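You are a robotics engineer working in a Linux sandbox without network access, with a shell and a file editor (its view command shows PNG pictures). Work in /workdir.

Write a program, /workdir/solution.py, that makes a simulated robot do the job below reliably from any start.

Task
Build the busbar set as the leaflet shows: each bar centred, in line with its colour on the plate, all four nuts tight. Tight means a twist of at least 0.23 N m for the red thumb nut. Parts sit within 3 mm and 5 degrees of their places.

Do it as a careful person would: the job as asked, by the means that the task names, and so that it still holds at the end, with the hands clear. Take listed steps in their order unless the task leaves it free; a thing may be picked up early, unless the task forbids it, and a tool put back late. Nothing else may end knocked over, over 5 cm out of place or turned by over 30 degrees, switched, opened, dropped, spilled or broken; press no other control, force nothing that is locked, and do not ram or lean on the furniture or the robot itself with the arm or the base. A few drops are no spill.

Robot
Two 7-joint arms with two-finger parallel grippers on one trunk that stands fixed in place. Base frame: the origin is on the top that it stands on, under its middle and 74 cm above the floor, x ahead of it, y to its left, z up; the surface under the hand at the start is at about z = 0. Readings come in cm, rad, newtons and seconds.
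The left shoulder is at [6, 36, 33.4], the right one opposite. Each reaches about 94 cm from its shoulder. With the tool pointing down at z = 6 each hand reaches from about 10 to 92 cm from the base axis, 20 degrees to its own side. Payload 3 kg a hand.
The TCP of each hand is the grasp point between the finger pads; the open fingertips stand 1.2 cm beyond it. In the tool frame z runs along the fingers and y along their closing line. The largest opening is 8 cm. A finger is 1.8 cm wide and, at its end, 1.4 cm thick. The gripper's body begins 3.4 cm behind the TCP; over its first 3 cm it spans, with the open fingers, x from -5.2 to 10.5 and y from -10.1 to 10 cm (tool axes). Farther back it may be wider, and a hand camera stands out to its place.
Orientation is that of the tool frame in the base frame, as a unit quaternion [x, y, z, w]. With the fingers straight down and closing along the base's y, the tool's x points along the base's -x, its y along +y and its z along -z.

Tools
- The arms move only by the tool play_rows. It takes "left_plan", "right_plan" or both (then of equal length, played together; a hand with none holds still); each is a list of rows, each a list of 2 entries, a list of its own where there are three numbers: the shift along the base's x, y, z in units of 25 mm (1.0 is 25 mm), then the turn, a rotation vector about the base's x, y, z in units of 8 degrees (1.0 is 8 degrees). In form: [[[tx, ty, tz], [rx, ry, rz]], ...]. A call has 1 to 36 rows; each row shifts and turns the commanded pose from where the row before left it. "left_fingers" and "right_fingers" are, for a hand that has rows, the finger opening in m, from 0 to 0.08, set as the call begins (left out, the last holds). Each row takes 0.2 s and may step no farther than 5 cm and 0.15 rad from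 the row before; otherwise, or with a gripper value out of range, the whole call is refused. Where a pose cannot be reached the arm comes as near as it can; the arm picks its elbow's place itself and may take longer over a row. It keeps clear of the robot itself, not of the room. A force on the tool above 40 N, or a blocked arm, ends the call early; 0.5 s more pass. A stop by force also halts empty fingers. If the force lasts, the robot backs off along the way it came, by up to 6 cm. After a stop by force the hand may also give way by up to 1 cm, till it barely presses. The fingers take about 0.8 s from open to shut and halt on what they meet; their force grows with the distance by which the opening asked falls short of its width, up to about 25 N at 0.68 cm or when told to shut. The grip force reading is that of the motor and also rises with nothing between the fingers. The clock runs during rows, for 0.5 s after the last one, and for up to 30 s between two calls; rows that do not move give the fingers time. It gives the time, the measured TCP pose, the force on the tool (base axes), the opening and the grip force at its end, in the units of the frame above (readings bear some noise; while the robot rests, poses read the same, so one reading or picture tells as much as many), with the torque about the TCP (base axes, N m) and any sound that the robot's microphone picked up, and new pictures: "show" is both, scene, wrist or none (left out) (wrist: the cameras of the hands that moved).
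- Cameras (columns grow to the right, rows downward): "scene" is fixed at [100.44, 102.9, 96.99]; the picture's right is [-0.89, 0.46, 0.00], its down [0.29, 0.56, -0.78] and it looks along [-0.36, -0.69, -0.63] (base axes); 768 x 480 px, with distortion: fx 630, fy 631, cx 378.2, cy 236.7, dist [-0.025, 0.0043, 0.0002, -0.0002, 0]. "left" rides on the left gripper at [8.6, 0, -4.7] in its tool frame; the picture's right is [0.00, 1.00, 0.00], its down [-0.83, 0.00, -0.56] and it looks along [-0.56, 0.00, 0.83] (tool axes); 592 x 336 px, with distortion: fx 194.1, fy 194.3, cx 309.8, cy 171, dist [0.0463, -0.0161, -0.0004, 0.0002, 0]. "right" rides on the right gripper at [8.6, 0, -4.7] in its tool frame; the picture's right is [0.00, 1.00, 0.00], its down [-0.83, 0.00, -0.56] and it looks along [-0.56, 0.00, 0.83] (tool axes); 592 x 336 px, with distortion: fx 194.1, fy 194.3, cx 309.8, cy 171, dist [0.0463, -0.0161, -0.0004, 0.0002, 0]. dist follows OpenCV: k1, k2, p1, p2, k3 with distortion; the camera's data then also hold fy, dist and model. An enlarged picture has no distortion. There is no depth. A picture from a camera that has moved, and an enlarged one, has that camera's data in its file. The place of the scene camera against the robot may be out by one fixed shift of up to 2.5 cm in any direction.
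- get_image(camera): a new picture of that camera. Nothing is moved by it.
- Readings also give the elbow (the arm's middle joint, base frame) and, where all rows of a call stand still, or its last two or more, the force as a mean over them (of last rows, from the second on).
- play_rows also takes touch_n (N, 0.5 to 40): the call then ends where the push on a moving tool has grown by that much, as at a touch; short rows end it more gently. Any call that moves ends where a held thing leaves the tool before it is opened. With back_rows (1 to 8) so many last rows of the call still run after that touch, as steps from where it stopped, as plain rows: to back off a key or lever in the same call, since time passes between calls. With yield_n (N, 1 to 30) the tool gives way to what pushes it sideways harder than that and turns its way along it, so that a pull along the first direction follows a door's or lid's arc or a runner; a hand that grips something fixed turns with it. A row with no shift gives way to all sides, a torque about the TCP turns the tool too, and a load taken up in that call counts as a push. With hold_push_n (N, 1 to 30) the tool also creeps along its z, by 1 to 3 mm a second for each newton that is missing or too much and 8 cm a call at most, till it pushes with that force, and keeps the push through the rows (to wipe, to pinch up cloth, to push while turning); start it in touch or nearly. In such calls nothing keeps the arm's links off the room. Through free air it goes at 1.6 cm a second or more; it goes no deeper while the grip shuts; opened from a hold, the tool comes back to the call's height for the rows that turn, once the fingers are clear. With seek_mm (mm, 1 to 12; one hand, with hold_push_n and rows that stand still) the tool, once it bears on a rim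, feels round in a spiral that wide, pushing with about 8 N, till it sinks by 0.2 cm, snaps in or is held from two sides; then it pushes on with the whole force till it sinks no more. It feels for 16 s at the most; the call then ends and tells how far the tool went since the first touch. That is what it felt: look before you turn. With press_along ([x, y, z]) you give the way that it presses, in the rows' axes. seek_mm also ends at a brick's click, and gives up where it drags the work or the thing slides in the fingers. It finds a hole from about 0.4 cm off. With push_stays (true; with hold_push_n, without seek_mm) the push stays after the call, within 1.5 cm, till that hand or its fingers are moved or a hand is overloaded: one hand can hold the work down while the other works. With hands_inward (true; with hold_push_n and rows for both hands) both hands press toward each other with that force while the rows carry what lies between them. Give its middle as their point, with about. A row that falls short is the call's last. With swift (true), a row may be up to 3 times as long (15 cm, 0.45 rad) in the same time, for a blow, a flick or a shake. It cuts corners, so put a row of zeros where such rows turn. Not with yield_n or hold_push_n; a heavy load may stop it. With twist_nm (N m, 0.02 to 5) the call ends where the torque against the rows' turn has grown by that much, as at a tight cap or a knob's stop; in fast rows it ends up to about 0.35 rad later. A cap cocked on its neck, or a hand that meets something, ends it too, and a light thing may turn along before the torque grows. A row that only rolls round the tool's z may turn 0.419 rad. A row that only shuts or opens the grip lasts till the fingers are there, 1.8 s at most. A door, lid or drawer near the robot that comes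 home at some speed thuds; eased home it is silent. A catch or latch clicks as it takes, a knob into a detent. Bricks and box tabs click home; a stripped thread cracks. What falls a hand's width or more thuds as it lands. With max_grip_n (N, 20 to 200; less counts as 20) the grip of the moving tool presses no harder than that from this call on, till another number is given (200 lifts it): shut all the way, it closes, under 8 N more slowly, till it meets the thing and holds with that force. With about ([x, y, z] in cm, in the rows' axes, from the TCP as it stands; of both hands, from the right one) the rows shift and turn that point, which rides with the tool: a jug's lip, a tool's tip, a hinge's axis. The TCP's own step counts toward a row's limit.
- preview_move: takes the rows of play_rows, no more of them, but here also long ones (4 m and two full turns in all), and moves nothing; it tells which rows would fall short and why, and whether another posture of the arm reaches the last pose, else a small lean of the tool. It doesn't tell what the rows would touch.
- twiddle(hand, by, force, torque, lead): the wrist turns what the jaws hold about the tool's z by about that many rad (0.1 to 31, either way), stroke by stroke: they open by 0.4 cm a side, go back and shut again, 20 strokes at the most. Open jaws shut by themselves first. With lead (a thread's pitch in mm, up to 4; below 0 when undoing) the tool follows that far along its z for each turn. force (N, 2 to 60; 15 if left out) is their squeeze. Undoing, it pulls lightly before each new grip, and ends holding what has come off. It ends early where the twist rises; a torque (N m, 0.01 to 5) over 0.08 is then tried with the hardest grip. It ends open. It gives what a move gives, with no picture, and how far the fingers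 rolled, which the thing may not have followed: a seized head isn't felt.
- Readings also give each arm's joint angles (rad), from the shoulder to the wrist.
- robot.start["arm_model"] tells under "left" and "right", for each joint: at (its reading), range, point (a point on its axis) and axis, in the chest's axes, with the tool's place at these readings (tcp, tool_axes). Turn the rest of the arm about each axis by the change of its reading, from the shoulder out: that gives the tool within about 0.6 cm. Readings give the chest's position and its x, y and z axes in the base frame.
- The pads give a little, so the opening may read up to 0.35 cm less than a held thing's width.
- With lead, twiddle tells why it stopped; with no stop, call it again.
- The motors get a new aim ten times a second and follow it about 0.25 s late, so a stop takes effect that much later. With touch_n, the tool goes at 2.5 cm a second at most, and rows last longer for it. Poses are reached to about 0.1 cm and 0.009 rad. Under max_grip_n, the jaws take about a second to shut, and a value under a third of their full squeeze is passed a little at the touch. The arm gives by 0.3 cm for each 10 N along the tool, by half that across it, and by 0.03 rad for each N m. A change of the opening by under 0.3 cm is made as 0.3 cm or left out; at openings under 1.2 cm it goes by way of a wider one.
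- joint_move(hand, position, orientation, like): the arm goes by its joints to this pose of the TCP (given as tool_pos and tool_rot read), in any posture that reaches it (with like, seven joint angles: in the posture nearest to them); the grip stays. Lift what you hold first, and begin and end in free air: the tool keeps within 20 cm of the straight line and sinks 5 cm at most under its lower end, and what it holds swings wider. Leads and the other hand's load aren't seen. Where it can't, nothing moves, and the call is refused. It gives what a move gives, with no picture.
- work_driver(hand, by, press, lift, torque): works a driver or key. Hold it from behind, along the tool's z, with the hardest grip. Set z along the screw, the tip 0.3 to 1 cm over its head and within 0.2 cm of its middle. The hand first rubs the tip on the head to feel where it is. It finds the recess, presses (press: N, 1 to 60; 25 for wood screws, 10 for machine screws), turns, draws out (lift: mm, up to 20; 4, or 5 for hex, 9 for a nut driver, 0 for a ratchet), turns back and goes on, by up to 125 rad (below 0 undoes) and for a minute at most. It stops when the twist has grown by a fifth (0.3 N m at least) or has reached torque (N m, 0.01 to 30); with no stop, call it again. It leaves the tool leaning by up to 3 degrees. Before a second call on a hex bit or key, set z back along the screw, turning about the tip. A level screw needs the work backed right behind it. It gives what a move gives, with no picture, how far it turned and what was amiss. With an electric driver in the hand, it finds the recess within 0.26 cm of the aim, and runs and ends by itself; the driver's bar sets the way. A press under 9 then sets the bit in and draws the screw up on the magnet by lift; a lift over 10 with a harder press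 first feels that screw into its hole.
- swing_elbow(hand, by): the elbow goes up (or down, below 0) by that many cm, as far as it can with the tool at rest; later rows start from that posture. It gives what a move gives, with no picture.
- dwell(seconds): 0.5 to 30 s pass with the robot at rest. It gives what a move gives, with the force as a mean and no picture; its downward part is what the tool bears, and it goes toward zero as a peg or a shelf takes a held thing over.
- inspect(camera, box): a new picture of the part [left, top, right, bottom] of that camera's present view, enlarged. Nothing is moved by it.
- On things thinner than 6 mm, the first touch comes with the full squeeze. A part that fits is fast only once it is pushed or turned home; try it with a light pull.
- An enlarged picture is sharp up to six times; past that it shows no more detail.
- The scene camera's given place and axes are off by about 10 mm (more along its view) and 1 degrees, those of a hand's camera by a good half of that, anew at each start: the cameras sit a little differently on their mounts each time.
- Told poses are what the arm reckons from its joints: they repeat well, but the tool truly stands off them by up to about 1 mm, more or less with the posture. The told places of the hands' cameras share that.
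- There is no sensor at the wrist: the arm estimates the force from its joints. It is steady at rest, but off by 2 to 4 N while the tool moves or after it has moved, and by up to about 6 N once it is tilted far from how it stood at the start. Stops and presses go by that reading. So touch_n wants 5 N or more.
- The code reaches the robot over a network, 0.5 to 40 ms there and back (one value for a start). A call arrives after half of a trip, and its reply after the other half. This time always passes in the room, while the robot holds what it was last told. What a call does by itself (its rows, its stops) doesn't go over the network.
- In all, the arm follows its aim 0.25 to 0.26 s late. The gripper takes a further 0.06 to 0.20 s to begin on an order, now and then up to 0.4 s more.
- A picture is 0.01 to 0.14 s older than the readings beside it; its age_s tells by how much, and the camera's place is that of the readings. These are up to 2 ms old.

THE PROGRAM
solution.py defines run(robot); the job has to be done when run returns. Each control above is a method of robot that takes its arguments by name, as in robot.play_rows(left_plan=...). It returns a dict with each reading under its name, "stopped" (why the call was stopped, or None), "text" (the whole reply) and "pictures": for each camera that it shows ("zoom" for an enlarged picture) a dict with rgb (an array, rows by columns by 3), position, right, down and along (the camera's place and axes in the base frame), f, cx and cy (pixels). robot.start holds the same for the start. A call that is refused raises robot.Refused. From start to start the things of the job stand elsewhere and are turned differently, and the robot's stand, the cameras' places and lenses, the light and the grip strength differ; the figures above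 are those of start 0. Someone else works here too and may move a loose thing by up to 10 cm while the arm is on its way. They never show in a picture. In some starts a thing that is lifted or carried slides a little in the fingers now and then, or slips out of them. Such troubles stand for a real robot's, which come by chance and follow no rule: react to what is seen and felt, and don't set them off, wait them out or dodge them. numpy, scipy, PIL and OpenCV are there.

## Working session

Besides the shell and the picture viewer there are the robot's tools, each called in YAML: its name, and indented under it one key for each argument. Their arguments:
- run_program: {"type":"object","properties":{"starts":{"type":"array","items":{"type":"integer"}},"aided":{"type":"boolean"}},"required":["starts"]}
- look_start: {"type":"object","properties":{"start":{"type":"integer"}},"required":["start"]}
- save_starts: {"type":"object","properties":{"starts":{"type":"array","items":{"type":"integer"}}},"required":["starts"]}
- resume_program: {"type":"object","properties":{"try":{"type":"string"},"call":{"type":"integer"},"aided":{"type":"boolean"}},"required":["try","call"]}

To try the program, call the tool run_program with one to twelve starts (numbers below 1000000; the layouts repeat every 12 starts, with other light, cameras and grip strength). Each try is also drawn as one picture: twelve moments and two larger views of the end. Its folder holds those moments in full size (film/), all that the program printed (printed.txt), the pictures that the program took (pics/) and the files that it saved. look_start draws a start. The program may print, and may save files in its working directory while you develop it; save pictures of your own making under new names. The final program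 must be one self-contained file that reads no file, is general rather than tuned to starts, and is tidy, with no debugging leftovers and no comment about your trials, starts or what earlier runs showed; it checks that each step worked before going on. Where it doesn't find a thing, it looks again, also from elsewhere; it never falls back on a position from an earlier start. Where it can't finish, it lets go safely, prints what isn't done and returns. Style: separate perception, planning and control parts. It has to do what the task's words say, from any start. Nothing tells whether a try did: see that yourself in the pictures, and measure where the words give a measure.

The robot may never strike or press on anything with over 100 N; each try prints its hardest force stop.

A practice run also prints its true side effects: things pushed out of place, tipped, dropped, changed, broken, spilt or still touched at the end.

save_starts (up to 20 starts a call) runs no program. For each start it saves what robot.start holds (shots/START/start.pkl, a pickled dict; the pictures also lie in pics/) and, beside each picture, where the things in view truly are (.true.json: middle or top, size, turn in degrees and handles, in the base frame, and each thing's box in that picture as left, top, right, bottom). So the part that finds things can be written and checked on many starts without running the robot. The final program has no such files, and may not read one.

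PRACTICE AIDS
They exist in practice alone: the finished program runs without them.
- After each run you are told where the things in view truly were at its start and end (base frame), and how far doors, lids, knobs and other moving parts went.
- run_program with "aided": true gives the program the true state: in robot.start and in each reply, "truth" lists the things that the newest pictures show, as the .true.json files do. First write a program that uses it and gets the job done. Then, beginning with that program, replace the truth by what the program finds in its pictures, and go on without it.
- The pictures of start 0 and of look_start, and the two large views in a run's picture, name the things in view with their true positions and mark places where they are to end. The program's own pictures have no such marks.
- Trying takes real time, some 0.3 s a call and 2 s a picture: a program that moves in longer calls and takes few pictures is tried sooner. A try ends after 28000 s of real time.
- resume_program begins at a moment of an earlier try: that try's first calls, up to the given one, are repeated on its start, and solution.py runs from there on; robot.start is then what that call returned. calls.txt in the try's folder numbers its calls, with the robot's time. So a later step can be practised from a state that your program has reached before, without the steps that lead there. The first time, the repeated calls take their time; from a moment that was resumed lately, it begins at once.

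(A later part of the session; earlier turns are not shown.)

run_program:
  starts: [0,1,2,3,4,5,6,7,8,9,10,11]

```text
start 0: the program ran to its end; ended at 56 s after 32 calls; force stops 0; side effects: none; picture: runs/008_start0/film.png
truly, at the start (base frame, cm): brown support middle [66.0, 6.5, 1.3], turned -172.0 degrees; grey clamp middle [36.9, 29.3, 1.0], turned -170.0 degrees; brown support middle [60.3, 7.3, 1.3], turned -173.0 degrees; grey clamp middle [27.7, 34.9, 1.0], turned 180.0 degrees; red busbar middle [61.7, -29.3, 1.8], turned 107.0 degrees; yellow busbar middle [69.7, -26.8, 1.8], turned 107.0 degrees; blue busbar middle [57.7, -30.6, 1.8], turned 107.0 degrees; black busbar middle [65.7, -28.1, 1.8], turned 107.0 degrees; phase barrier middle [53.7, -31.8, 3.1], turned 107.0 degrees; phase barrier middle [49.7, -33.1, 3.1], turned 107.0 degrees; phase barrier middle [45.7, -34.3, 3.1], turned 107.0 degrees; clear shroud middle [50.9, 35.0, 1.2], turned 87.0 degrees; red thumb nut middle [66.2, -6.5, 0.8], turned 95.0 degrees; red thumb nut middle [60.6, -5.4, 0.8], turned 100.0 degrees; red thumb nut middle [63.3, 19.8, 0.8], turned 95.0 degrees; red thumb nut middle [55.2, 20.4, 0.8], turned 100.0 degrees
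truly, at the end (base frame, cm): brown support middle [66.0, 6.5, 1.3], turned -172.0 degrees; grey clamp middle [36.9, 29.3, 1.0], turned -170.0 degrees; brown support middle [60.3, 7.3, 1.3], turned -173.0 degrees; grey clamp middle [27.7, 34.9, 1.0], turned 180.0 degrees; red busbar middle [61.7, -29.3, 1.8], turned 107.0 degrees; yellow busbar middle [69.7, -26.8, 1.8], turned 107.0 degrees; blue busbar middle [57.7, -30.6, 1.8], turned 107.0 degrees; black busbar middle [65.7, -28.1, 1.8], turned 107.0 degrees; phase barrier middle [53.7, -31.8, 3.1], turned 107.0 degrees; phase barrier middle [49.7, -33.1, 3.1], turned 107.0 degrees; phase barrier middle [45.7, -34.3, 3.1], turned 107.0 degrees; clear shroud middle [50.9, 35.0, 1.2], turned 87.0 degrees; red thumb nut middle [66.2, -6.5, 0.8], turned 95.0 degrees; red thumb nut middle [60.6, -5.4, 0.8], turned 100.0 degrees; red thumb nut middle [63.3, 19.8, 0.8], turned 95.0 degrees; red thumb nut middle [55.2, 20.4, 0.8], turned 100.0 degrees
1,3.12,2.21|9.79,0.35,-0.35) q0.94 c0.86 s0.93 e[0.01 0.01 0.02]
('red', 'yellow', 'blue', 'black') [0.96 1.   1.04]
    t39.3 l (42.37,10.61,18.32|10.33,0.24,-0.09) w8.00 F[-0.1 -2.3  0. ]  
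    view 9 left f185 noise 1.2
CAL (43.40,3.14,2.27|9.82,0.23,-0.25) q0.90 c0.78 s0.93 e[0.01 0.01 0.02]
    t43.0 l (43.50,4.64,18.28|-80.34,0.00,0.00) w8.00 F[-0.3 -0.8  0.6]  
    view 10 left f185 noise 1.3
CAL (43.48,3.01,2.20|9.85,0.29,0.28) q0.94 c0.83 s0.82 e[0.01 0.01 0.02]
    t46.1 l (43.77,2.80,18.30|-155.04,-0.34,-0.07) w8.00 F[-0.1  0.2  1.3]  
    view 11 left f185 noise 1.2
CAL (43.39,2.96,2.23|9.89,-0.50,0.39) q0.89 c0.88 s0.97 e[0.01 0.01 0.01]
MOUNT [-0.19 -0.7   0.72 -0.38  0.26  0.13] (43.39,3.04,1.30|9.88,-0.07,-0.02) 0.5766935920052519
    t47.8 l (43.76,2.63,23.37|-155.07,-14.95,-0.01) w8.00 F[-1.2  1.5  1.2]  
    view 12 left f185 noise 1.2
    t52.8 l (60.01,10.03,21.05|0.02,21.90,0.12) w8.00 F[-1.4  1.5  1.6]  
    view 13 left f185 noise 1.7
FOUND support (66.06,6.55,-0.05|98.04,-0.02,-0.02) q0.94 c0.92 s1.00 e[0.02 0.03 0.06] 0.94
FOUND support (60.35,7.32,-0.05|96.61,-0.00,0.04) q0.94 c0.99 s1.00 e[0.02 0.02 0.05] 0.94
FOUND nut (55.21,20.37,-0.01|-0.00,0.00,-0.01) q0.62 c1.00 s1.00 e[0.04 0.06 0.1 ] 0.62
FOUND nut (63.25,19.79,-0.01|-0.00,0.01,-0.01) q0.60 c1.00 s1.00 e[0.06 0.06 0.1 ] 0.6
FOUND nut (60.57,-5.37,-0.01|-0.00,0.00,0.01) q0.56 c1.00 s1.00 e[0.05 0.07 0.1 ] 0.56
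FOUND nut (66.28,-6.36,-0.01|-0.00,0.01,0.01) q0.55 c1.00 s1.00 e[0.07 0.07 0.1 ] 0.55
FOUND nut (61.51,-0.50,-0.01|-0.00,0.00,0.01) q0.50 c1.00 s1.00 e[0.05 0.06 0.1 ] 0.5
FOUND nut (67.62,-1.29,-0.01|0.00,0.00,0.01) q0.48 c1.00 s1.00 e[0.07 0.06 0.1 ] 0.48
FOUND nut (65.44,14.11,-0.01|0.00,0.00,-0.00) q0.48 c1.00 s1.00 e[0.06 0.05 0.1 ] 0.48
FOUND nut (59.71,14.96,-0.01|-0.00,0.00,-0.00) q0.47 c1.00 s1.00 e[0.05 0.05 0.1 ] 0.47
    t56.0 l (45.92,27.98,20.91|-0.12,22.15,-0.02) w8.00 F[-0.2  0.4  1.4]  
    view 14 left f185 noise 1.2
FOUND clamp (36.94,29.31,-0.01|100.21,0.02,0.01) q1.00 c1.00 s1.00 e[0.02 0.02 0.05] 1.0
FOUND clamp (27.78,34.87,-0.01|89.99,0.09,0.11) q0.97 c0.97 s1.00 e[0.02 0.03 0.05] 0.97
FOUND clamp (49.38,26.38,-0.00|178.08,-0.03,-0.01) q0.50 c0.88 s1.00 e[0.05 0.03 0.08] 0.5
FOUND clamp (51.19,12.87,0.03|100.30,-0.08,-0.01) q0.47 c1.00 s1.00 e[0.05 0.04 0.07] 0.47
FOUND clamp (24.72,5.53,-0.00|104.71,0.05,0.10) q0.44 c1.00 s0.58 e[0.07 0.06 0.08] 0.42
FOUND shroud (50.95,34.97,0.04|86.94,-0.04,-0.06) q0.98 c1.00 s0.98 e[0.03 0.03 0.06] 0.98

start 1: the program ran to its end; ended at 56 s after 32 calls; force stops 0; side effects: none; picture: runs/008_start1/film.png
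truly, at the start (base frame, cm): brown support middle [65.3, -9.1, 1.3], turned 169.0 degrees; grey clamp middle [47.0, 26.7, 1.0], turned 179.0 degrees; brown support middle [59.5, -8.6, 1.3], turned 176.0 degrees; grey clamp middle [36.4, 27.0, 1.0], turned 165.0 degrees; red busbar middle [47.3, -44.9, 1.8], turned 94.0 degrees; yellow busbar middle [55.6, -44.3, 1.8], turned 94.0 degrees; blue busbar middle [43.1, -45.2, 1.8], turned 94.0 degrees; black busbar middle [51.4, -44.6, 1.8], turned 94.0 degrees; phase barrier middle [38.9, -45.5, 3.1], turned 94.0 degrees; phase barrier middle [34.7, -45.8, 3.1], turned 94.0 degrees; phase barrier middle [30.5, -46.1, 3.1], turned 94.0 degrees; clear shroud middle [60.5, 20.7, 1.2], turned 81.0 degrees; red thumb nut middle [64.5, -25.0, 0.8], turned 97.0 degrees; red thumb nut middle [58.7, -22.4, 0.8], turned 86.0 degrees; red thumb nut middle [67.8, 6.1, 0.8], turned 81.0 degrees; red thumb nut middle [61.6, 3.8, 0.8], turned 82.0 degrees
truly, at the end (base frame, cm): brown support middle [65.3, -9.1, 1.3], turned 169.0 degrees; grey clamp middle [47.0, 26.7, 1.0], turned 179.0 degrees; brown support middle [59.5, -8.6, 1.3], turned 176.0 degrees; grey clamp middle [36.4, 27.0, 1.0], turned 165.0 degrees; red busbar middle [47.3, -44.9, 1.8], turned 94.0 degrees; yellow busbar middle [55.6, -44.3, 1.8], turned 94.0 degrees; blue busbar middle [43.1, -45.2, 1.8], turned 94.0 degrees; black busbar middle [51.4, -44.6, 1.8], turned 94.0 degrees; phase barrier middle [38.9, -45.5, 3.1], turned 94.0 degrees; phase barrier middle [34.7, -45.8, 3.1], turned 94.0 degrees; phase barrier middle [30.5, -46.1, 3.1], turned 94.0 degrees; clear shroud middle [60.5, 20.7, 1.2], turned 81.0 degrees; red thumb nut middle [64.5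, -25.0, 0.8], turned 97.0 degrees; red thumb nut middle [58.7, -22.4, 0.8], turned 86.0 degrees; red thumb nut middle [67.8, 6.1, 0.8], turned 81.0 degrees; red thumb nut middle [61.6, 3.8, 0.8], turned 82.0 degrees
15.22,18.29|-4.47,0.11,-0.00) w8.01 F[0.2 0.2 0.9]  
    view 8 left f185 noise 1.2
CAL (43.61,-7.52,1.70|-4.02,-0.35,-0.18) q0.93 c0.88 s0.92 e[0.01 0.01 0.02]
('red', 'yellow', 'blue', 'black') [0.92 0.98 1.12]
    t39.0 l (45.48,0.79,18.33|-4.47,0.11,-0.12) w8.01 F[ 1.1 -1.7 -0.3]  
    view 9 left f185 noise 1.0
CAL (43.71,-7.47,1.71|-4.01,-0.41,-0.03) q0.88 c0.70 s0.99 e[0.01 0.01 0.02]
    t42.5 l (45.05,-5.30,18.37|-94.30,-0.08,-0.08) w8.01 F[1.  0.3 0.5]  
    view 10 left f185 noise 1.4
CAL (44.26,-6.59,1.68|-4.02,0.31,-0.31) q0.92 c0.76 s0.79 e[0.01 0.01 0.02]
    t45.7 l (44.82,-7.24,18.30|-169.33,-0.23,-0.02) w8.01 F[-0.4  0.2 -0.3]  
    view 11 left f185 noise 1.0
CAL (45.12,-6.97,1.70|-4.02,0.30,0.35) q0.93 c0.87 s0.97 e[0.01 0.01 0.01]
MOUNT [0.18 0.53 0.77 0.34 0.02 0.42] (44.42,-7.33,1.30|-4.36,-0.03,0.10) 0.6417958509076576
    t47.3 l (44.92,-7.24,23.31|-169.35,-14.78,0.01) w8.01 F[ 1.  -0.9  0. ]  
    view 12 left f185 noise 1.2
    t52.6 l (59.96,10.04,20.98|0.05,22.01,0.24) w8.01 F[-1.2 -2.1  1. ]  
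    view 13 left f185 noise 1.2
FOUND support (65.28,-8.94,-0.05|79.34,-0.14,0.00) q0.95 c0.71 s0.98 e[0.04 0.04 0.06] 0.95
FOUND support (59.48,-8.44,-0.04|85.73,-0.18,0.08) q0.93 c0.61 s1.00 e[0.05 0.02 0.07] 0.82
FOUND nut (61.52,3.87,-0.01|0.00,0.01,0.01) q0.62 c1.00 s1.00 e[0.05 0.05 0.1 ] 0.62
FOUND nut (67.68,6.19,-0.01|0.00,0.01,0.00) q0.61 c1.00 s1.00 e[0.07 0.05 0.1 ] 0.61
FOUND nut (67.13,-2.03,-0.01|0.00,0.00,0.01) q0.57 c1.00 s1.00 e[0.06 0.06 0.1 ] 0.57
FOUND nut (64.84,-8.49,-0.00|-0.00,0.00,0.00) q0.55 c0.90 s1.00 e[0.06 0.08 0.1 ] 0.55
FOUND nut (60.27,-1.40,-0.01|0.00,0.00,0.01) q0.51 c1.00 s1.00 e[0.04 0.06 0.1 ] 0.51
FOUND nut (65.56,-5.03,0.00|0.00,0.00,0.00) q0.47 c0.97 s1.00 e[0.06 0.08 0.1 ] 0.47
FOUND nut (59.03,-4.64,0.00|0.00,0.00,-0.00) q0.44 c0.74 s1.00 e[0.05 0.07 0.1 ] 0.44
    t55.8 l (46.00,27.98,20.99|-0.24,21.68,-0.05) w8.01 F[ 1.8 -1.6 -0.5]  
    view 14 left f185 noise 0.9
FOUND clamp (36.25,27.10,-0.03|74.90,-0.02,0.02) q1.00 c1.00 s1.00 e[0.02 0.02 0.05] 1.0
FOUND clamp (46.91,26.81,-0.02|88.65,-0.03,0.09) q0.98 c1.00 s1.00 e[0.02 0.02 0.05] 0.98
FOUND clamp (43.23,7.95,-0.02|175.54,0.03,0.06) q0.73 c0.92 s1.00 e[0.03 0.05 0.06] 0.73
FOUND clamp (60.88,29.39,0.02|170.94,0.05,-0.00) q0.61 c0.81 s1.00 e[0.06 0.03 0.08] 0.61
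FOUND clamp (27.56,4.69,0.02|85.35,0.04,-0.10) q0.58 c0.97 s1.00 e[0.07 0.03 0.08] 0.58
FOUND shroud (60.37,20.87,-0.02|80.59,-0.07,0.08) q0.97 c1.00 s0.96 e[0.03 0.05 0.07] 0.97

start 2: the program ran to its end; ended at 57 s after 32 calls; force stops 0; side effects: none; picture: runs/008_start2/film.png
truly, at the start (base frame, cm): brown support middle [65.7, -10.2, 1.3], turned 176.0 degrees; grey clamp middle [48.6, 22.0, 1.0], turned 175.0 degrees; brown support middle [60.4, -10.4, 1.3], turned 172.0 degrees; grey clamp middle [40.7, 26.0, 1.0], turned -169.0 degrees; red busbar middle [38.3, -42.7, 1.8], turned 111.0 degrees; yellow busbar middle [46.2, -39.8, 1.8], turned 111.0 degrees; blue busbar middle [34.4, -44.2, 1.8], turned 111.0 degrees; black busbar middle [42.2, -41.2, 1.8], turned 111.0 degrees; phase barrier middle [30.4, -45.7, 3.1], turned 111.0 degrees; phase barrier middle [26.5, -47.1, 3.1], turned 111.0 degrees; phase barrier middle [22.6, -48.6, 3.1], turned 111.0 degrees; clear shroud middle [62.2, 18.1, 1.2], turned 72.0 degrees; red thumb nut middle [65.9, -25.0, 0.8], turned 76.0 degrees; red thumb nut middle [58.0, -26.4, 0.8], turned 86.0 degrees; red thumb nut middle [67.9, 2.5, 0.8], turned 82.0 degrees; red thumb nut middle [61.7, 1.8, 0.8], turned 76.0 degrees
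truly, at the end (base frame, cm): brown support middle [65.7, -10.2, 1.3], turned 176.0 degrees; grey clamp middle [48.6, 22.0, 1.0], turned 175.0 degrees; brown support middle [60.4, -10.4, 1.3], turned 172.0 degrees; grey clamp middle [40.7, 26.0, 1.0], turned -169.0 degrees; red busbar middle [38.3, -42.7, 1.8], turned 111.0 degrees; yellow busbar middle [46.2, -39.8, 1.8], turned 111.0 degrees; blue busbar middle [34.4, -44.2, 1.8], turned 111.0 degrees; black busbar middle [42.2, -41.2, 1.8], turned 111.0 degrees; phase barrier middle [30.4, -45.7, 3.1], turned 111.0 degrees; phase barrier middle [26.5, -47.1, 3.1], turned 111.0 degrees; phase barrier middle [22.6, -48.6, 3.1], turned 111.0 degrees; clear shroud middle [62.2, 18.1, 1.2], turned 72.0 degrees; red thumb nut middle [65.9, -25.0, 0.8], turned 76.0 degrees; red thumb nut middle [58.0, -26.4, 0.8], turned 86.0 degrees; red thumb nut middle [67.9, 2.5, 0.8], turned 82.0 degrees; red thumb nut middle [61.7, 1.8, 0.8], turned 76.0 degrees
7.75,-0.67,0.38) q0.92 c0.86 s0.94 e[0.01 0.01 0.02]
('red', 'yellow', 'blue', 'black') [0.96 0.99 1.05]
    t40.0 l (46.95,-0.40,18.31|-7.45,-0.23,0.01) w8.00 F[ 0.9 -1.5 -1.5]  
    view 9 left f185 noise 1.1
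CAL (45.80,-8.64,1.49|-7.74,-0.69,0.41) q0.88 c0.83 s0.94 e[0.01 0.01 0.02]
    t43.6 l (46.11,-6.38,18.32|-97.54,0.40,-0.11) w8.00 F[ 1.3  1.  -0.3]  
    view 10 left f185 noise 1.3
CAL (45.24,-8.86,1.60|-7.76,-0.29,-0.79) q0.94 c0.83 s0.87 e[0.01 0.01 0.02]
    t46.8 l (45.88,-8.36,18.30|-172.89,-0.35,0.09) w8.00 F[1.2 1.6 0.1]  
    view 11 left f185 noise 1.1
CAL (45.02,-8.43,1.57|-7.72,0.52,-0.62) q0.95 c0.90 s0.98 e[0.01 0.01 0.02]
MOUNT [ 0.27 -0.2   0.06  0.69 -0.34 -0.24] (45.42,-8.49,1.30|-7.74,0.02,-0.03) 0.3827244568772697
    t48.4 l (45.81,-8.36,23.30|-172.90,-14.71,-0.34) w8.00 F[ 2.  -0.1 -0.4]  
    view 12 left f185 noise 1.2
    t54.0 l (60.04,10.01,21.03|0.31,21.90,0.41) w8.00 F[-0.3  0.5  0.7]  
    view 13 left f185 noise 1.3
FOUND support (65.66,-10.24,-0.05|85.89,-0.12,-0.02) q0.94 c0.90 s1.00 e[0.05 0.04 0.07] 0.94
FOUND support (60.35,-10.44,-0.02|82.33,-0.15,0.07) q0.94 c0.69 s1.00 e[0.05 0.03 0.07] 0.92
FOUND nut (66.67,-3.24,-0.01|0.00,0.00,0.01) q0.67 c1.00 s1.00 e[0.06 0.06 0.1 ] 0.67
FOUND nut (61.62,1.74,-0.01|0.00,0.01,0.01) q0.61 c1.00 s1.00 e[0.05 0.05 0.1 ] 0.61
FOUND nut (67.84,2.44,-0.01|0.00,0.02,0.01) q0.61 c1.00 s1.00 e[0.07 0.05 0.1 ] 0.61
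FOUND nut (61.65,-3.53,-0.01|0.00,0.00,0.01) q0.55 c1.00 s1.00 e[0.05 0.06 0.1 ] 0.55
FOUND nut (65.01,-11.80,0.00|-0.00,-0.01,-0.00) q0.52 c0.96 s1.00 e[0.07 0.1  0.1 ] 0.52
FOUND nut (59.99,-8.44,0.00|-0.00,-0.00,-0.00) q0.49 c0.91 s1.00 e[0.05 0.09 0.1 ] 0.49
FOUND nut (65.29,-8.29,0.00|0.00,-0.00,-0.00) q0.41 c0.98 s1.00 e[0.07 0.09 0.1 ] 0.41
    t57.0 l (46.01,28.04,20.95|-0.02,21.90,-0.12) w8.00 F[ 1.1 -0.1  0.2]  
    view 14 left f185 noise 0.9
FOUND clamp (40.73,25.97,-0.04|101.21,-0.00,0.00) q1.00 c1.00 s1.00 e[0.02 0.02 0.06] 1.0
FOUND clamp (48.60,21.96,-0.03|84.73,-0.03,0.01) q0.98 c1.00 s1.00 e[0.02 0.02 0.06] 0.98
FOUND clamp (49.35,6.24,0.08|172.49,0.12,0.08) q0.69 c0.93 s1.00 e[0.04 0.06 0.08] 0.69
FOUND clamp (38.20,0.24,-0.02|82.24,-0.04,-0.00) q0.61 c1.00 s1.00 e[0.08 0.02 0.08] 0.61
FOUND clamp (28.38,12.18,-0.03|86.93,-0.08,-0.16) q0.60 c0.96 s1.00 e[0.04 0.03 0.07] 0.6
FOUND clamp (64.81,26.01,-0.00|161.34,0.02,-0.00) q0.49 c0.91 s1.00 e[0.07 0.03 0.08] 0.49
FOUND shroud (62.16,17.98,0.01|71.43,-0.03,0.00) q0.97 c1.00 s0.87 e[0.04 0.06 0.07] 0.97

start 3: the program ran to its end; ended at 55 s after 32 calls; force stops 0; side effects: none; picture: runs/008_start3/film.png
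truly, at the start (base frame, cm): brown support middle [67.3, -0.1, 1.3], turned -174.0 degrees; grey clamp middle [47.3, 35.2, 1.0], turned 168.0 degrees; brown support middle [61.0, 0.3, 1.3], turned 175.0 degrees; grey clamp middle [36.8, 31.4, 1.0], turned -180.0 degrees; red busbar middle [50.4, -33.4, 1.8], turned 104.0 degrees; yellow busbar middle [58.5, -31.3, 1.8], turned 104.0 degrees; blue busbar middle [46.3, -34.4, 1.8], turned 104.0 degrees; black busbar middle [54.5, -32.3, 1.8], turned 104.0 degrees; phase barrier middle [42.2, -35.4, 3.1], turned 104.0 degrees; phase barrier middle [38.2, -36.5, 3.1], turned 104.0 degrees; phase barrier middle [34.1, -37.5, 3.1], turned 104.0 degrees; clear shroud middle [62.9, 33.3, 1.2], turned 90.0 degrees; red thumb nut middle [67.2, -16.2, 0.8], turned 94.0 degrees; red thumb nut middle [59.2, -12.3, 0.8], turned 85.0 degrees; red thumb nut middle [67.2, 17.7, 0.8], turned 85.0 degrees; red thumb nut middle [61.6, 15.6, 0.8], turned 79.0 degrees
truly, at the end (base frame, cm): brown support middle [67.3, -0.1, 1.3], turned -174.0 degrees; grey clamp middle [47.3, 35.2, 1.0], turned 168.0 degrees; brown support middle [61.0, 0.3, 1.3], turned 175.0 degrees; grey clamp middle [36.8, 31.4, 1.0], turned -180.0 degrees; red busbar middle [50.4, -33.4, 1.8], turned 104.0 degrees; yellow busbar middle [58.5, -31.3, 1.8], turned 104.0 degrees; blue busbar middle [46.3, -34.4, 1.8], turned 104.0 degrees; black busbar middle [54.5, -32.3, 1.8], turned 104.0 degrees; phase barrier middle [42.2, -35.4, 3.1], turned 104.0 degrees; phase barrier middle [38.2, -36.5, 3.1], turned 104.0 degrees; phase barrier middle [34.1, -37.5, 3.1], turned 104.0 degrees; clear shroud middle [62.9, 33.3, 1.2], turned 90.0 degrees; red thumb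 nut middle [67.2, -16.2, 0.8], turned 94.0 degrees; red thumb nut middle [59.2, -12.3, 0.8], turned 85.0 degrees; red thumb nut middle [67.2, 17.7, 0.8], turned 85.0 degrees; red thumb nut middle [61.6, 15.6, 0.8], turned 79.0 degrees
8.27|-4.13,-0.23,0.01) w8.00 F[-1.9  2.2 -0.4]  
    view 8 left f185 noise 1.2
CAL (46.68,2.23,0.65|-4.40,0.19,-0.43) q0.90 c0.86 s0.94 e[0.01 0.01 0.02]
('red', 'yellow', 'blue', 'black') [1.02 1.01 0.97]
    t38.2 l (46.61,10.83,18.32|-4.24,0.01,0.23) w8.00 F[-0.3 -0.7 -1.5]  
    view 9 left f185 noise 1.1
CAL (46.61,2.33,0.74|-4.40,0.05,-0.45) q0.87 c0.63 s0.94 e[0.01 0.01 0.02]
    t41.8 l (46.27,4.80,18.26|-94.46,0.40,-0.10) w8.00 F[-1.4  2.4 -1.4]  
    view 10 left f185 noise 1.4
CAL (45.21,1.81,0.62|-4.38,0.44,-0.03) q0.92 c0.68 s0.91 e[0.01 0.01 0.02]
    t44.9 l (46.12,2.76,18.37|-169.22,-0.22,-0.14) w8.00 F[ 0.8  0.9 -0.6]  
    view 11 left f185 noise 1.3
CAL (44.68,2.98,0.69|-4.35,-0.12,0.43) q0.91 c0.87 s0.99 e[0.01 0.01 0.02]
MOUNT [ 0.21 -0.51 -1.07 -0.13  0.49  0.02] (45.71,2.75,1.30|-4.12,-0.02,-0.03) 0.7454766594902977
    t46.6 l (46.06,2.73,23.26|-169.26,-14.80,0.23) w8.00 F[ 0.7  1.2 -2.9]  
    view 12 left f185 noise 1.2
    t51.9 l (59.99,10.05,21.01|-0.27,22.15,-0.17) w8.00 F[-2.1  3.6 -2. ]  
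    view 13 left f185 noise 1.4
FOUND support (67.28,0.02,-0.03|96.25,0.03,-0.09) q0.95 c0.90 s0.95 e[0.04 0.04 0.07] 0.95
FOUND support (60.95,0.39,-0.01|84.68,-0.01,0.07) q0.93 c0.96 s1.00 e[0.03 0.03 0.06] 0.93
FOUND nut (61.63,15.62,-0.01|-0.00,0.01,-0.00) q0.61 c1.00 s1.00 e[0.06 0.05 0.1 ] 0.61
FOUND nut (67.14,17.72,-0.01|-0.00,0.01,-0.01) q0.55 c1.00 s1.00 e[0.07 0.06 0.1 ] 0.55
FOUND nut (67.32,-15.99,-0.01|0.00,0.01,0.01) q0.53 c1.00 s1.00 e[0.07 0.11 0.1 ] 0.53
FOUND nut (66.95,7.37,-0.01|0.00,0.00,0.00) q0.49 c1.00 s1.00 e[0.07 0.05 0.1 ] 0.49
FOUND nut (68.60,-8.09,-0.01|0.00,0.01,0.01) q0.48 c1.00 s1.00 e[0.07 0.08 0.1 ] 0.48
FOUND nut (61.97,7.77,-0.01|0.00,0.00,0.00) q0.47 c1.00 s1.00 e[0.06 0.05 0.1 ] 0.47
FOUND nut (59.89,-4.36,0.00|0.00,-0.00,-0.00) q0.46 c0.92 s1.00 e[0.05 0.07 0.1 ] 0.46
    t54.9 l (46.00,28.01,20.99|0.24,21.68,0.05) w8.00 F[-0.5  1.  -1.8]  
    view 14 left f185 noise 1.0
FOUND clamp (36.87,31.37,-0.00|90.38,0.03,0.02) q0.99 c1.00 s1.00 e[0.02 0.02 0.06] 0.99
FOUND clamp (47.38,35.22,-0.01|77.46,0.02,-0.03) q0.79 c1.00 s1.00 e[0.03 0.02 0.07] 0.79
FOUND clamp (37.98,9.83,-0.01|85.63,0.05,-0.00) q0.61 c1.00 s1.00 e[0.05 0.02 0.08] 0.61
FOUND clamp (62.93,24.70,0.01|0.96,-0.00,-0.01) q0.51 c0.88 s1.00 e[0.07 0.03 0.09] 0.51
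FOUND clamp (29.39,11.74,-0.05|79.15,-0.06,0.10) q0.49 c1.00 s1.00 e[0.05 0.02 0.07] 0.49
FOUND shroud (62.94,33.30,0.04|90.25,0.00,-0.12) q0.97 c1.00 s0.98 e[0.04 0.06 0.07] 0.97

start 4: the program ran to its end; ended at 56 s after 32 calls; force stops 0; side effects: none; picture: runs/008_start4/film.png
truly, at the start (base frame, cm): brown support middle [66.0, -3.4, 1.3], turned -179.0 degrees; grey clamp middle [46.0, 30.8, 1.0], turned 171.0 degrees; brown support middle [60.6, -1.7, 1.3], turned -179.0 degrees; grey clamp middle [31.1, 21.6, 1.0], turned 145.0 degrees; red busbar middle [57.7, -35.3, 1.8], turned 87.0 degrees; yellow busbar middle [66.1, -35.8, 1.8], turned 87.0 degrees; blue busbar middle [53.5, -35.1, 1.8], turned 87.0 degrees; black busbar middle [61.9, -35.5, 1.8], turned 87.0 degrees; phase barrier middle [49.3, -34.9, 3.1], turned 87.0 degrees; phase barrier middle [45.1, -34.7, 3.1], turned 87.0 degrees; phase barrier middle [40.9, -34.5, 3.1], turned 87.0 degrees; clear shroud middle [61.0, 27.4, 1.2], turned 86.0 degrees; red thumb nut middle [66.9, -16.6, 0.8], turned 66.0 degrees; red thumb nut middle [61.2, -16.3, 0.8], turned 91.0 degrees; red thumb nut middle [67.2, 11.7, 0.8], turned 90.0 degrees; red thumb nut middle [61.3, 12.5, 0.8], turned 95.0 degrees
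truly, at the end (base frame, cm): brown support middle [66.0, -3.4, 1.3], turned -179.0 degrees; grey clamp middle [46.0, 30.8, 1.0], turned 171.0 degrees; brown support middle [60.6, -1.7, 1.3], turned -179.0 degrees; grey clamp middle [31.1, 21.6, 1.0], turned 145.0 degrees; red busbar middle [57.7, -35.3, 1.8], turned 87.0 degrees; yellow busbar middle [66.1, -35.8, 1.8], turned 87.0 degrees; blue busbar middle [53.5, -35.1, 1.8], turned 87.0 degrees; black busbar middle [61.9, -35.5, 1.8], turned 87.0 degrees; phase barrier middle [49.3, -34.9, 3.1], turned 87.0 degrees; phase barrier middle [45.1, -34.7, 3.1], turned 87.0 degrees; phase barrier middle [40.9, -34.5, 3.1], turned 87.0 degrees; clear shroud middle [61.0, 27.4, 1.2], turned 86.0 degrees; red thumb nut middle [66.9, -16.6, 0.8], turned 66.0 degrees; red thumb nut middle [61.2, -16.3, 0.8], turned 91.0 degrees; red thumb nut middle [67.2, 11.7, 0.8], turned 90.0 degrees; red thumb nut middle [61.3, 12.5, 0.8], turned 95.0 degrees
18.29|0.69,-0.23,0.34) w7.99 F[-0.7  0.   0.8]  
    view 8 left f185 noise 1.3
CAL (46.81,-2.01,1.08|0.40,0.07,0.24) q0.89 c0.86 s0.94 e[0.01 0.01 0.02]
('red', 'yellow', 'blue', 'black') [1.01 0.98 1.01]
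    t38.9 l (45.95,6.11,18.29|0.46,0.00,-0.34) w7.99 F[-0.8  0.   0.1]  
    view 9 left f185 noise 1.3
CAL (46.81,-1.92,0.96|0.46,-0.02,0.11) q0.88 c0.64 s0.94 e[0.01 0.01 0.02]
    t42.5 l (45.95,0.12,18.29|-89.19,0.16,0.33) w7.99 F[-1.3  0.8 -0.5]  
    view 10 left f185 noise 1.5
CAL (46.95,-3.12,1.00|0.48,-0.12,0.11) q0.90 c0.69 s0.98 e[0.01 0.01 0.02]
    t45.6 l (45.90,-1.92,18.28|-164.37,-0.13,0.10) w7.99 F[ 0.   0.1 -0.9]  
    view 11 left f185 noise 1.4
CAL (45.94,-3.39,1.01|0.53,-0.36,-0.21) q0.91 c0.85 s0.98 e[0.01 0.01 0.02]
MOUNT [-0.58 -0.33 -0.55 -0.13 -0.16 -0.13] (46.28,-2.61,1.30|0.48,-0.06,-0.03) 0.727360253159703
    t47.3 l (45.97,-1.89,23.40|-164.58,-15.09,0.05) w7.99 F[-1.1 -0.9  0. ]  
    view 12 left f185 noise 1.5
    t52.6 l (60.03,10.02,20.95|0.20,22.01,-0.20) w7.99 F[-0.8  0.4  1.2]  
    view 13 left f185 noise 1.5
FOUND support (65.97,-3.39,-0.00|91.04,0.05,-0.11) q0.85 c0.79 s1.00 e[0.04 0.03 0.07] 0.85
FOUND support (60.53,-1.56,-0.00|90.87,-0.02,0.08) q0.81 c0.89 s1.00 e[0.04 0.02 0.07] 0.81
FOUND nut (67.05,-16.35,-0.00|0.00,0.01,0.01) q0.71 c0.97 s1.00 e[0.07 0.1  0.1 ] 0.71
FOUND nut (67.12,11.64,-0.01|0.00,0.01,-0.00) q0.54 c1.00 s1.00 e[0.07 0.05 0.1 ] 0.54
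FOUND nut (61.16,12.48,-0.00|0.00,-0.00,-0.00) q0.53 c1.00 s1.00 e[0.05 0.05 0.1 ] 0.53
FOUND nut (66.29,3.94,-0.01|-0.00,0.00,0.00) q0.46 c1.00 s1.00 e[0.07 0.06 0.1 ] 0.46
FOUND nut (59.91,-6.55,-0.00|0.00,-0.00,0.01) q0.43 c0.75 s1.00 e[0.06 0.08 0.1 ] 0.43
FOUND nut (59.88,-3.00,-0.00|-0.00,-0.00,0.00) q0.42 c0.75 s1.00 e[0.06 0.07 0.1 ] 0.42
FOUND nut (59.74,2.44,-0.00|-0.00,0.00,-0.00) q0.42 c0.87 s1.00 e[0.06 0.06 0.1 ] 0.42
FOUND nut (60.69,5.78,-0.00|-0.00,0.00,0.00) q0.39 c1.00 s1.00 e[0.06 0.05 0.1 ] 0.39
    t55.7 l (45.93,28.00,20.97|0.05,22.01,0.24) w7.99 F[ 1.8 -1.1  0.9]  
    view 14 left f185 noise 1.2
FOUND clamp (31.18,21.62,-0.04|54.95,-0.14,0.03) q0.88 c1.00 s1.00 e[0.03 0.02 0.06] 0.88
FOUND clamp (45.97,30.80,-0.04|80.75,0.03,-0.02) q0.71 c1.00 s1.00 e[0.03 0.02 0.06] 0.71
FOUND clamp (43.83,12.14,0.02|0.33,-0.03,-0.05) q0.68 c0.92 s1.00 e[0.02 0.04 0.07] 0.68
FOUND clamp (29.54,2.76,0.07|88.96,0.24,-0.12) q0.49 c0.99 s1.00 e[0.07 0.03 0.08] 0.49
FOUND shroud (60.93,27.37,0.04|85.57,-0.02,-0.02) q0.95 c1.00 s0.99 e[0.03 0.06 0.07] 0.95

start 5: the program ran to its end; ended at 57 s after 32 calls; force stops 0; side effects: none; picture: runs/008_start5/film.png
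truly, at the start (base frame, cm): brown support middle [65.7, -2.9, 1.3], turned 170.0 degrees; grey clamp middle [42.5, 27.4, 1.0], turned 176.0 degrees; brown support middle [59.2, -2.1, 1.3], turned -177.0 degrees; grey clamp middle [36.0, 31.4, 1.0], turned -177.0 degrees; red busbar middle [50.5, -41.5, 1.8], turned 84.0 degrees; yellow busbar middle [58.9, -42.3, 1.8], turned 84.0 degrees; blue busbar middle [46.3, -41.0, 1.8], turned 84.0 degrees; black busbar middle [54.7, -41.9, 1.8], turned 84.0 degrees; phase barrier middle [42.2, -40.6, 3.1], turned 84.0 degrees; phase barrier middle [38.0, -40.2, 3.1], turned 84.0 degrees; phase barrier middle [33.8, -39.8, 3.1], turned 84.0 degrees; clear shroud middle [55.6, 28.2, 1.2], turned 91.0 degrees; red thumb nut middle [66.1, -20.8, 0.8], turned 111.0 degrees; red thumb nut middle [58.5, -24.0, 0.8], turned 80.0 degrees; red thumb nut middle [67.5, 14.2, 0.8], turned 85.0 degrees; red thumb nut middle [65.9, 9.3, 0.8], turned 91.0 degrees
truly, at the end (base frame, cm): brown support middle [65.7, -2.9, 1.3], turned 170.0 degrees; grey clamp middle [42.5, 27.4, 1.0], turned 176.0 degrees; brown support middle [59.2, -2.1, 1.3], turned -177.0 degrees; grey clamp middle [36.0, 31.4, 1.0], turned -177.0 degrees; red busbar middle [50.5, -41.5, 1.8], turned 84.0 degrees; yellow busbar middle [58.9, -42.3, 1.8], turned 84.0 degrees; blue busbar middle [46.3, -41.0, 1.8], turned 84.0 degrees; black busbar middle [54.7, -41.9, 1.8], turned 84.0 degrees; phase barrier middle [42.2, -40.6, 3.1], turned 84.0 degrees; phase barrier middle [38.0, -40.2, 3.1], turned 84.0 degrees; phase barrier middle [33.8, -39.8, 3.1], turned 84.0 degrees; clear shroud middle [55.6, 28.2, 1.2], turned 91.0 degrees; red thumb nut middle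 [66.1, -20.8, 0.8], turned 111.0 degrees; red thumb nut middle [58.5, -24.0, 0.8], turned 80.0 degrees; red thumb nut middle [67.5, 14.2, 0.8], turned 85.0 degrees; red thumb nut middle [65.9, 9.3, 0.8], turned 91.0 degrees
91,-3.76,1.72|0.08,-0.20,-0.04) q0.92 c0.89 s0.93 e[0.01 0.01 0.02]
('red', 'yellow', 'blue', 'black') [1.   1.01 0.99]
    t40.0 l (44.01,4.93,18.25|1.03,0.12,-0.11) w8.00 F[ 0.5 -1.2 -0.8]  
    view 9 left f185 noise 0.8
CAL (43.77,-3.67,1.74|0.12,-0.30,0.02) q0.86 c0.90 s0.93 e[0.01 0.01 0.02]
    t43.6 l (44.17,-1.11,18.29|-88.87,0.49,0.00) w8.00 F[1.4 0.9 0.4]  
    view 10 left f185 noise 0.9
CAL (44.15,-2.77,1.72|0.09,0.24,-0.21) q0.89 c0.99 s0.83 e[0.01 0.01 0.02]
    t46.8 l (44.17,-3.17,18.30|-164.37,0.02,-0.11) w8.00 F[ 0.8  1.2 -0.6]  
    view 11 left f185 noise 0.9
CAL (45.05,-2.91,1.74|0.17,0.19,-0.08) q0.89 c0.91 s0.95 e[0.01 0.01 0.02]
MOUNT [ 0.23  0.39  0.74  0.22  0.31 -0.38] (44.50,-3.40,1.30|0.60,0.01,0.00) 0.6737704557168752
    t48.5 l (44.15,-3.07,23.34|-164.35,-15.08,0.01) w8.00 F[ 1.2 -1.  -1.5]  
    view 12 left f185 noise 1.0
    t53.9 l (60.02,10.08,20.98|0.12,22.01,0.02) w8.00 F[ 0.  -1.8 -0.7]  
    view 13 left f185 noise 1.1
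FOUND support (65.64,-2.84,-0.00|80.10,0.08,-0.06) q0.92 c0.98 s1.00 e[0.04 0.04 0.06] 0.92
FOUND support (59.14,-2.05,-0.03|92.55,-0.05,-0.02) q0.89 c1.00 s1.00 e[0.04 0.02 0.06] 0.89
FOUND nut (65.58,-19.85,0.00|0.00,-0.00,-0.01) q0.56 c0.98 s1.00 e[0.07 0.12 0.1 ] 0.56
FOUND nut (67.46,14.17,-0.01|-0.00,0.01,-0.01) q0.54 c1.00 s1.00 e[0.07 0.05 0.1 ] 0.54
FOUND nut (67.41,4.32,-0.00|-0.00,0.00,0.00) q0.54 c1.00 s1.00 e[0.07 0.05 0.1 ] 0.54
FOUND nut (64.74,-11.05,-0.01|0.00,0.00,0.02) q0.48 c1.00 s1.00 e[0.06 0.09 0.1 ] 0.48
FOUND nut (65.87,9.32,-0.01|-0.00,0.01,-0.00) q0.46 c1.00 s1.00 e[0.06 0.05 0.1 ] 0.46
FOUND nut (59.69,-10.28,-0.01|0.00,0.00,0.02) q0.45 c1.00 s1.00 e[0.05 0.09 0.1 ] 0.45
FOUND nut (58.98,5.25,-0.01|0.00,0.00,0.00) q0.43 c1.00 s1.00 e[0.05 0.05 0.1 ] 0.43
    t57.0 l (45.95,27.97,20.97|0.00,21.90,0.00) w8.00 F[ 1.1 -1.1  0. ]  
    view 14 left f185 noise 0.8
FOUND clamp (42.42,27.43,-0.00|86.14,0.01,-0.00) q1.00 c1.00 s1.00 e[0.02 0.02 0.06] 1.0
FOUND clamp (35.99,31.37,-0.01|92.79,0.03,0.03) q0.94 c1.00 s1.00 e[0.02 0.02 0.06] 0.94
FOUND clamp (41.74,11.45,-0.04|-0.87,0.03,0.03) q0.59 c0.94 s1.00 e[0.03 0.04 0.06] 0.59
FOUND clamp (29.30,17.59,-0.10|88.83,-0.14,-0.13) q0.57 c0.96 s1.00 e[0.03 0.03 0.06] 0.57
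FOUND clamp (54.34,19.93,-0.00|1.37,0.08,-0.02) q0.40 c0.90 s1.00 e[0.04 0.04 0.07] 0.4
FOUND clamp (54.17,33.83,-0.02|1.29,-0.01,-0.00) q0.37 c0.92 s1.00 e[0.04 0.03 0.07] 0.37
FOUND shroud (55.58,28.19,0.03|90.94,0.01,-0.03) q0.98 c1.00 s1.00 e[0.03 0.04 0.06] 0.98

start 6: the program ran to its end; ended at 56 s after 32 calls; force stops 0; side effects: none; picture: runs/008_start6/film.png
truly, at the start (base frame, cm): brown support middle [66.4, 0.0, 1.3], turned -176.0 degrees; grey clamp middle [45.0, 31.0, 1.0], turned -179.0 degrees; brown support middle [60.7, -0.9, 1.3], turned 176.0 degrees; grey clamp middle [40.0, 26.7, 1.0], turned -177.0 degrees; red busbar middle [46.6, -39.7, 1.8], turned 82.0 degrees; yellow busbar middle [54.9, -40.8, 1.8], turned 82.0 degrees; blue busbar middle [42.5, -39.2, 1.8], turned 82.0 degrees; black busbar middle [50.8, -40.3, 1.8], turned 82.0 degrees; phase barrier middle [38.3, -38.6, 3.1], turned 82.0 degrees; phase barrier middle [34.1, -38.1, 3.1], turned 82.0 degrees; phase barrier middle [30.0, -37.5, 3.1], turned 82.0 degrees; clear shroud middle [59.1, 29.7, 1.2], turned 79.0 degrees; red thumb nut middle [56.2, -22.8, 0.8], turned 65.0 degrees; red thumb nut middle [62.0, -20.3, 0.8], turned 69.0 degrees; red thumb nut middle [67.2, 13.1, 0.8], turned 97.0 degrees; red thumb nut middle [62.3, 12.2, 0.8], turned 101.0 degrees
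truly, at the end (base frame, cm): brown support middle [66.4, 0.0, 1.3], turned -176.0 degrees; grey clamp middle [45.0, 31.0, 1.0], turned -179.0 degrees; brown support middle [60.7, -0.9, 1.3], turned 176.0 degrees; grey clamp middle [40.0, 26.7, 1.0], turned -177.0 degrees; red busbar middle [46.6, -39.7, 1.8], turned 82.0 degrees; yellow busbar middle [54.9, -40.8, 1.8], turned 82.0 degrees; blue busbar middle [42.5, -39.2, 1.8], turned 82.0 degrees; black busbar middle [50.8, -40.3, 1.8], turned 82.0 degrees; phase barrier middle [38.3, -38.6, 3.1], turned 82.0 degrees; phase barrier middle [34.1, -38.1, 3.1], turned 82.0 degrees; phase barrier middle [30.0, -37.5, 3.1], turned 82.0 degrees; clear shroud middle [59.1, 29.7, 1.2], turned 79.0 degrees; red thumb nut middle [56.2, -22.8, 0.8], turned 65.0 degrees; red thumb nut middle [62.0, -20.3, 0.8], turned 69.0 degrees; red thumb nut middle [67.2, 13.1, 0.8], turned 97.0 degrees; red thumb nut middle [62.3, 12.2, 0.8], turned 101.0 degrees
-0.7]  
    view 9 left f185 noise 1.0
CAL (45.27,-1.87,1.90|-0.54,0.47,0.07) q0.89 c0.83 s0.99 e[0.01 0.01 0.02]
    t42.8 l (46.19,0.74,18.25|-90.08,0.24,-0.08) w7.99 F[-1.1  1.6  0.3]  
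    view 10 left f185 noise 1.1
CAL (45.22,-1.13,1.86|-0.56,0.03,0.33) q0.90 c0.89 s0.84 e[0.01 0.01 0.02]
    t46.0 l (46.22,-1.33,18.38|-165.30,-0.08,-0.24) w7.99 F[-0.9  1.5 -0.1]  
    view 11 left f185 noise 1.1
CAL (45.92,-0.98,1.89|-0.54,-0.54,-0.04) q0.95 c0.90 s0.97 e[0.01 0.01 0.01]
MOUNT [ 0.38 -0.24  0.64 -0.47  0.21 -0.48] (45.68,-1.47,1.30|-0.04,0.02,-0.05) 0.4768309956214384
    t47.7 l (46.11,-1.29,23.29|-165.08,-15.10,0.23) w7.99 F[-0.6  0.3 -1.1]  
    view 12 left f185 noise 1.3
    t53.1 l (60.02,10.00,20.97|0.20,22.37,-0.20) w7.99 F[-1.2 -0.7 -0.1]  
    view 13 left f185 noise 1.3
FOUND support (60.70,-0.87,-0.04|85.65,-0.08,0.07) q0.93 c0.94 s1.00 e[0.03 0.02 0.06] 0.93
FOUND support (66.40,0.05,0.01|94.22,0.08,-0.03) q0.92 c0.78 s1.00 e[0.04 0.03 0.06] 0.92
FOUND nut (61.97,-20.25,-0.01|0.00,0.01,0.02) q0.62 c1.00 s1.00 e[0.05 0.12 0.1 ] 0.62
FOUND nut (67.47,-8.15,-0.00|0.00,0.00,0.01) q0.61 c1.00 s1.00 e[0.07 0.08 0.1 ] 0.61
FOUND nut (67.18,13.07,-0.01|-0.00,0.01,-0.00) q0.60 c1.00 s1.00 e[0.07 0.04 0.1 ] 0.6
FOUND nut (62.25,12.22,-0.01|0.00,0.01,-0.00) q0.60 c1.00 s1.00 e[0.05 0.04 0.1 ] 0.6
FOUND nut (59.95,-2.11,-0.00|-0.00,-0.00,-0.00) q0.54 c0.79 s1.00 e[0.05 0.07 0.1 ] 0.54
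FOUND nut (66.32,7.37,-0.01|0.00,0.00,0.00) q0.54 c1.00 s1.00 e[0.06 0.05 0.1 ] 0.54
FOUND nut (61.55,6.47,-0.01|0.00,0.00,0.00) q0.49 c1.00 s1.00 e[0.05 0.04 0.1 ] 0.49
FOUND nut (59.64,-5.51,0.00|0.00,-0.00,-0.01) q0.38 c0.75 s1.00 e[0.06 0.08 0.1 ] 0.38
    t56.2 l (46.00,28.07,21.05|0.24,21.90,0.05) w7.99 F[-0.6 -0.4 -0.6]  
    view 14 left f185 noise 1.0
FOUND clamp (39.99,26.62,-0.03|92.89,-0.02,0.00) q1.00 c1.00 s1.00 e[0.02 0.02 0.05] 1.0
FOUND clamp (45.00,30.94,-0.03|91.52,-0.01,0.07) q0.89 c1.00 s0.99 e[0.02 0.02 0.05] 0.89
FOUND clamp (55.89,21.63,0.02|169.83,-0.07,0.01) q0.58 c0.88 s1.00 e[0.05 0.03 0.08] 0.58
FOUND clamp (30.96,5.69,-0.01|88.52,-0.17,-0.29) q0.57 c0.96 s1.00 e[0.07 0.03 0.08] 0.57
FOUND clamp (36.19,6.22,-0.01|88.68,-0.17,-0.01) q0.55 c1.00 s1.00 e[0.06 0.02 0.08] 0.55
FOUND clamp (54.85,6.19,-0.01|93.24,-0.06,-0.03) q0.45 c1.00 s0.95 e[0.07 0.05 0.08] 0.45
FOUND clamp (59.79,37.60,0.01|169.79,-0.01,-0.02) q0.42 c0.96 s1.00 e[0.06 0.05 0.08] 0.42
FOUND shroud (59.06,29.68,0.01|79.38,-0.03,-0.01) q0.97 c1.00 s1.00 e[0.03 0.05 0.06] 0.97

start 7: the program ran to its end; ended at 55 s after 32 calls; force stops 0; side effects: none; picture: runs/008_start7/film.png
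truly, at the start (base frame, cm): brown support middle [66.2, -9.7, 1.3], turned 175.0 degrees; grey clamp middle [46.8, 22.9, 1.0], turned 178.0 degrees; brown support middle [61.3, -6.2, 1.3], turned 178.0 degrees; grey clamp middle [39.9, 27.1, 1.0], turned 161.0 degrees; red busbar middle [49.5, -39.0, 1.8], turned 81.0 degrees; yellow busbar middle [57.8, -40.4, 1.8], turned 81.0 degrees; blue busbar middle [45.3, -38.4, 1.8], turned 81.0 degrees; black busbar middle [53.6, -39.7, 1.8], turned 81.0 degrees; phase barrier middle [41.2, -37.7, 3.1], turned 81.0 degrees; phase barrier middle [37.0, -37.0, 3.1], turned 81.0 degrees; clear shroud middle [65.1, 24.7, 1.2], turned 84.0 degrees; red thumb nut middle [65.5, -26.4, 0.8], turned 59.0 degrees; red thumb nut middle [59.0, -22.0, 0.8], turned 78.0 degrees; red thumb nut middle [68.9, 6.1, 0.8], turned 117.0 degrees; red thumb nut middle [62.4, 7.3, 0.8], turned 82.0 degrees; bar rest middle [45.3, -38.4, 0.8], turned 81.0 degrees
truly, at the end (base frame, cm): brown support middle [66.2, -9.7, 1.3], turned 175.0 degrees; grey clamp middle [46.8, 22.9, 1.0], turned 178.0 degrees; brown support middle [61.3, -6.2, 1.3], turned 178.0 degrees; grey clamp middle [39.9, 27.1, 1.0], turned 161.0 degrees; red busbar middle [49.5, -39.0, 1.8], turned 81.0 degrees; yellow busbar middle [57.8, -40.4, 1.8], turned 81.0 degrees; blue busbar middle [45.3, -38.4, 1.8], turned 81.0 degrees; black busbar middle [53.6, -39.7, 1.8], turned 81.0 degrees; phase barrier middle [41.2, -37.7, 3.1], turned 81.0 degrees; phase barrier middle [37.0, -37.0, 3.1], turned 81.0 degrees; phase barrier middle [32.9, -36.3, 3.1], turned 81.0 degrees; clear shroud middle [65.1, 24.7, 1.2], turned 84.0 degrees; red thumb nut middle [65.5,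 -26.4, 0.8], turned 59.0 degrees; red thumb nut middle [59.0, -22.0, 0.8], turned 78.0 degrees; red thumb nut middle [68.9, 6.1, 0.8], turned 117.0 degrees; red thumb nut middle [62.4, 7.3, 0.8], turned 82.0 degrees
07,-0.23,0.01) w7.99 F[-0.3 -0.9  0.5]  
    view 8 left f185 noise 1.3
CAL (46.43,-6.75,1.10|-5.45,-0.03,-0.60) q0.90 c0.88 s0.95 e[0.01 0.01 0.02]
('red', 'yellow', 'blue', 'black') [0.95 0.98 1.08]
    t38.7 l (46.31,1.90,18.29|-5.84,-0.01,-0.23) w7.99 F[-0.7 -1.6  0.4]  
    view 9 left f185 noise 1.2
CAL (46.48,-6.72,1.26|-5.41,-0.09,-0.49) q0.86 c0.78 s0.94 e[0.01 0.01 0.02]
    t42.2 l (45.65,-4.25,18.27|-95.59,-0.01,-0.16) w7.99 F[-0.2  1.4  0.4]  
    view 10 left f185 noise 1.6
CAL (45.44,-6.55,1.20|-5.40,0.66,-0.20) q0.94 c0.79 s0.86 e[0.01 0.01 0.02]
    t45.4 l (45.49,-6.16,18.30|-171.05,0.22,0.13) w7.99 F[0.8 0.5 0.9]  
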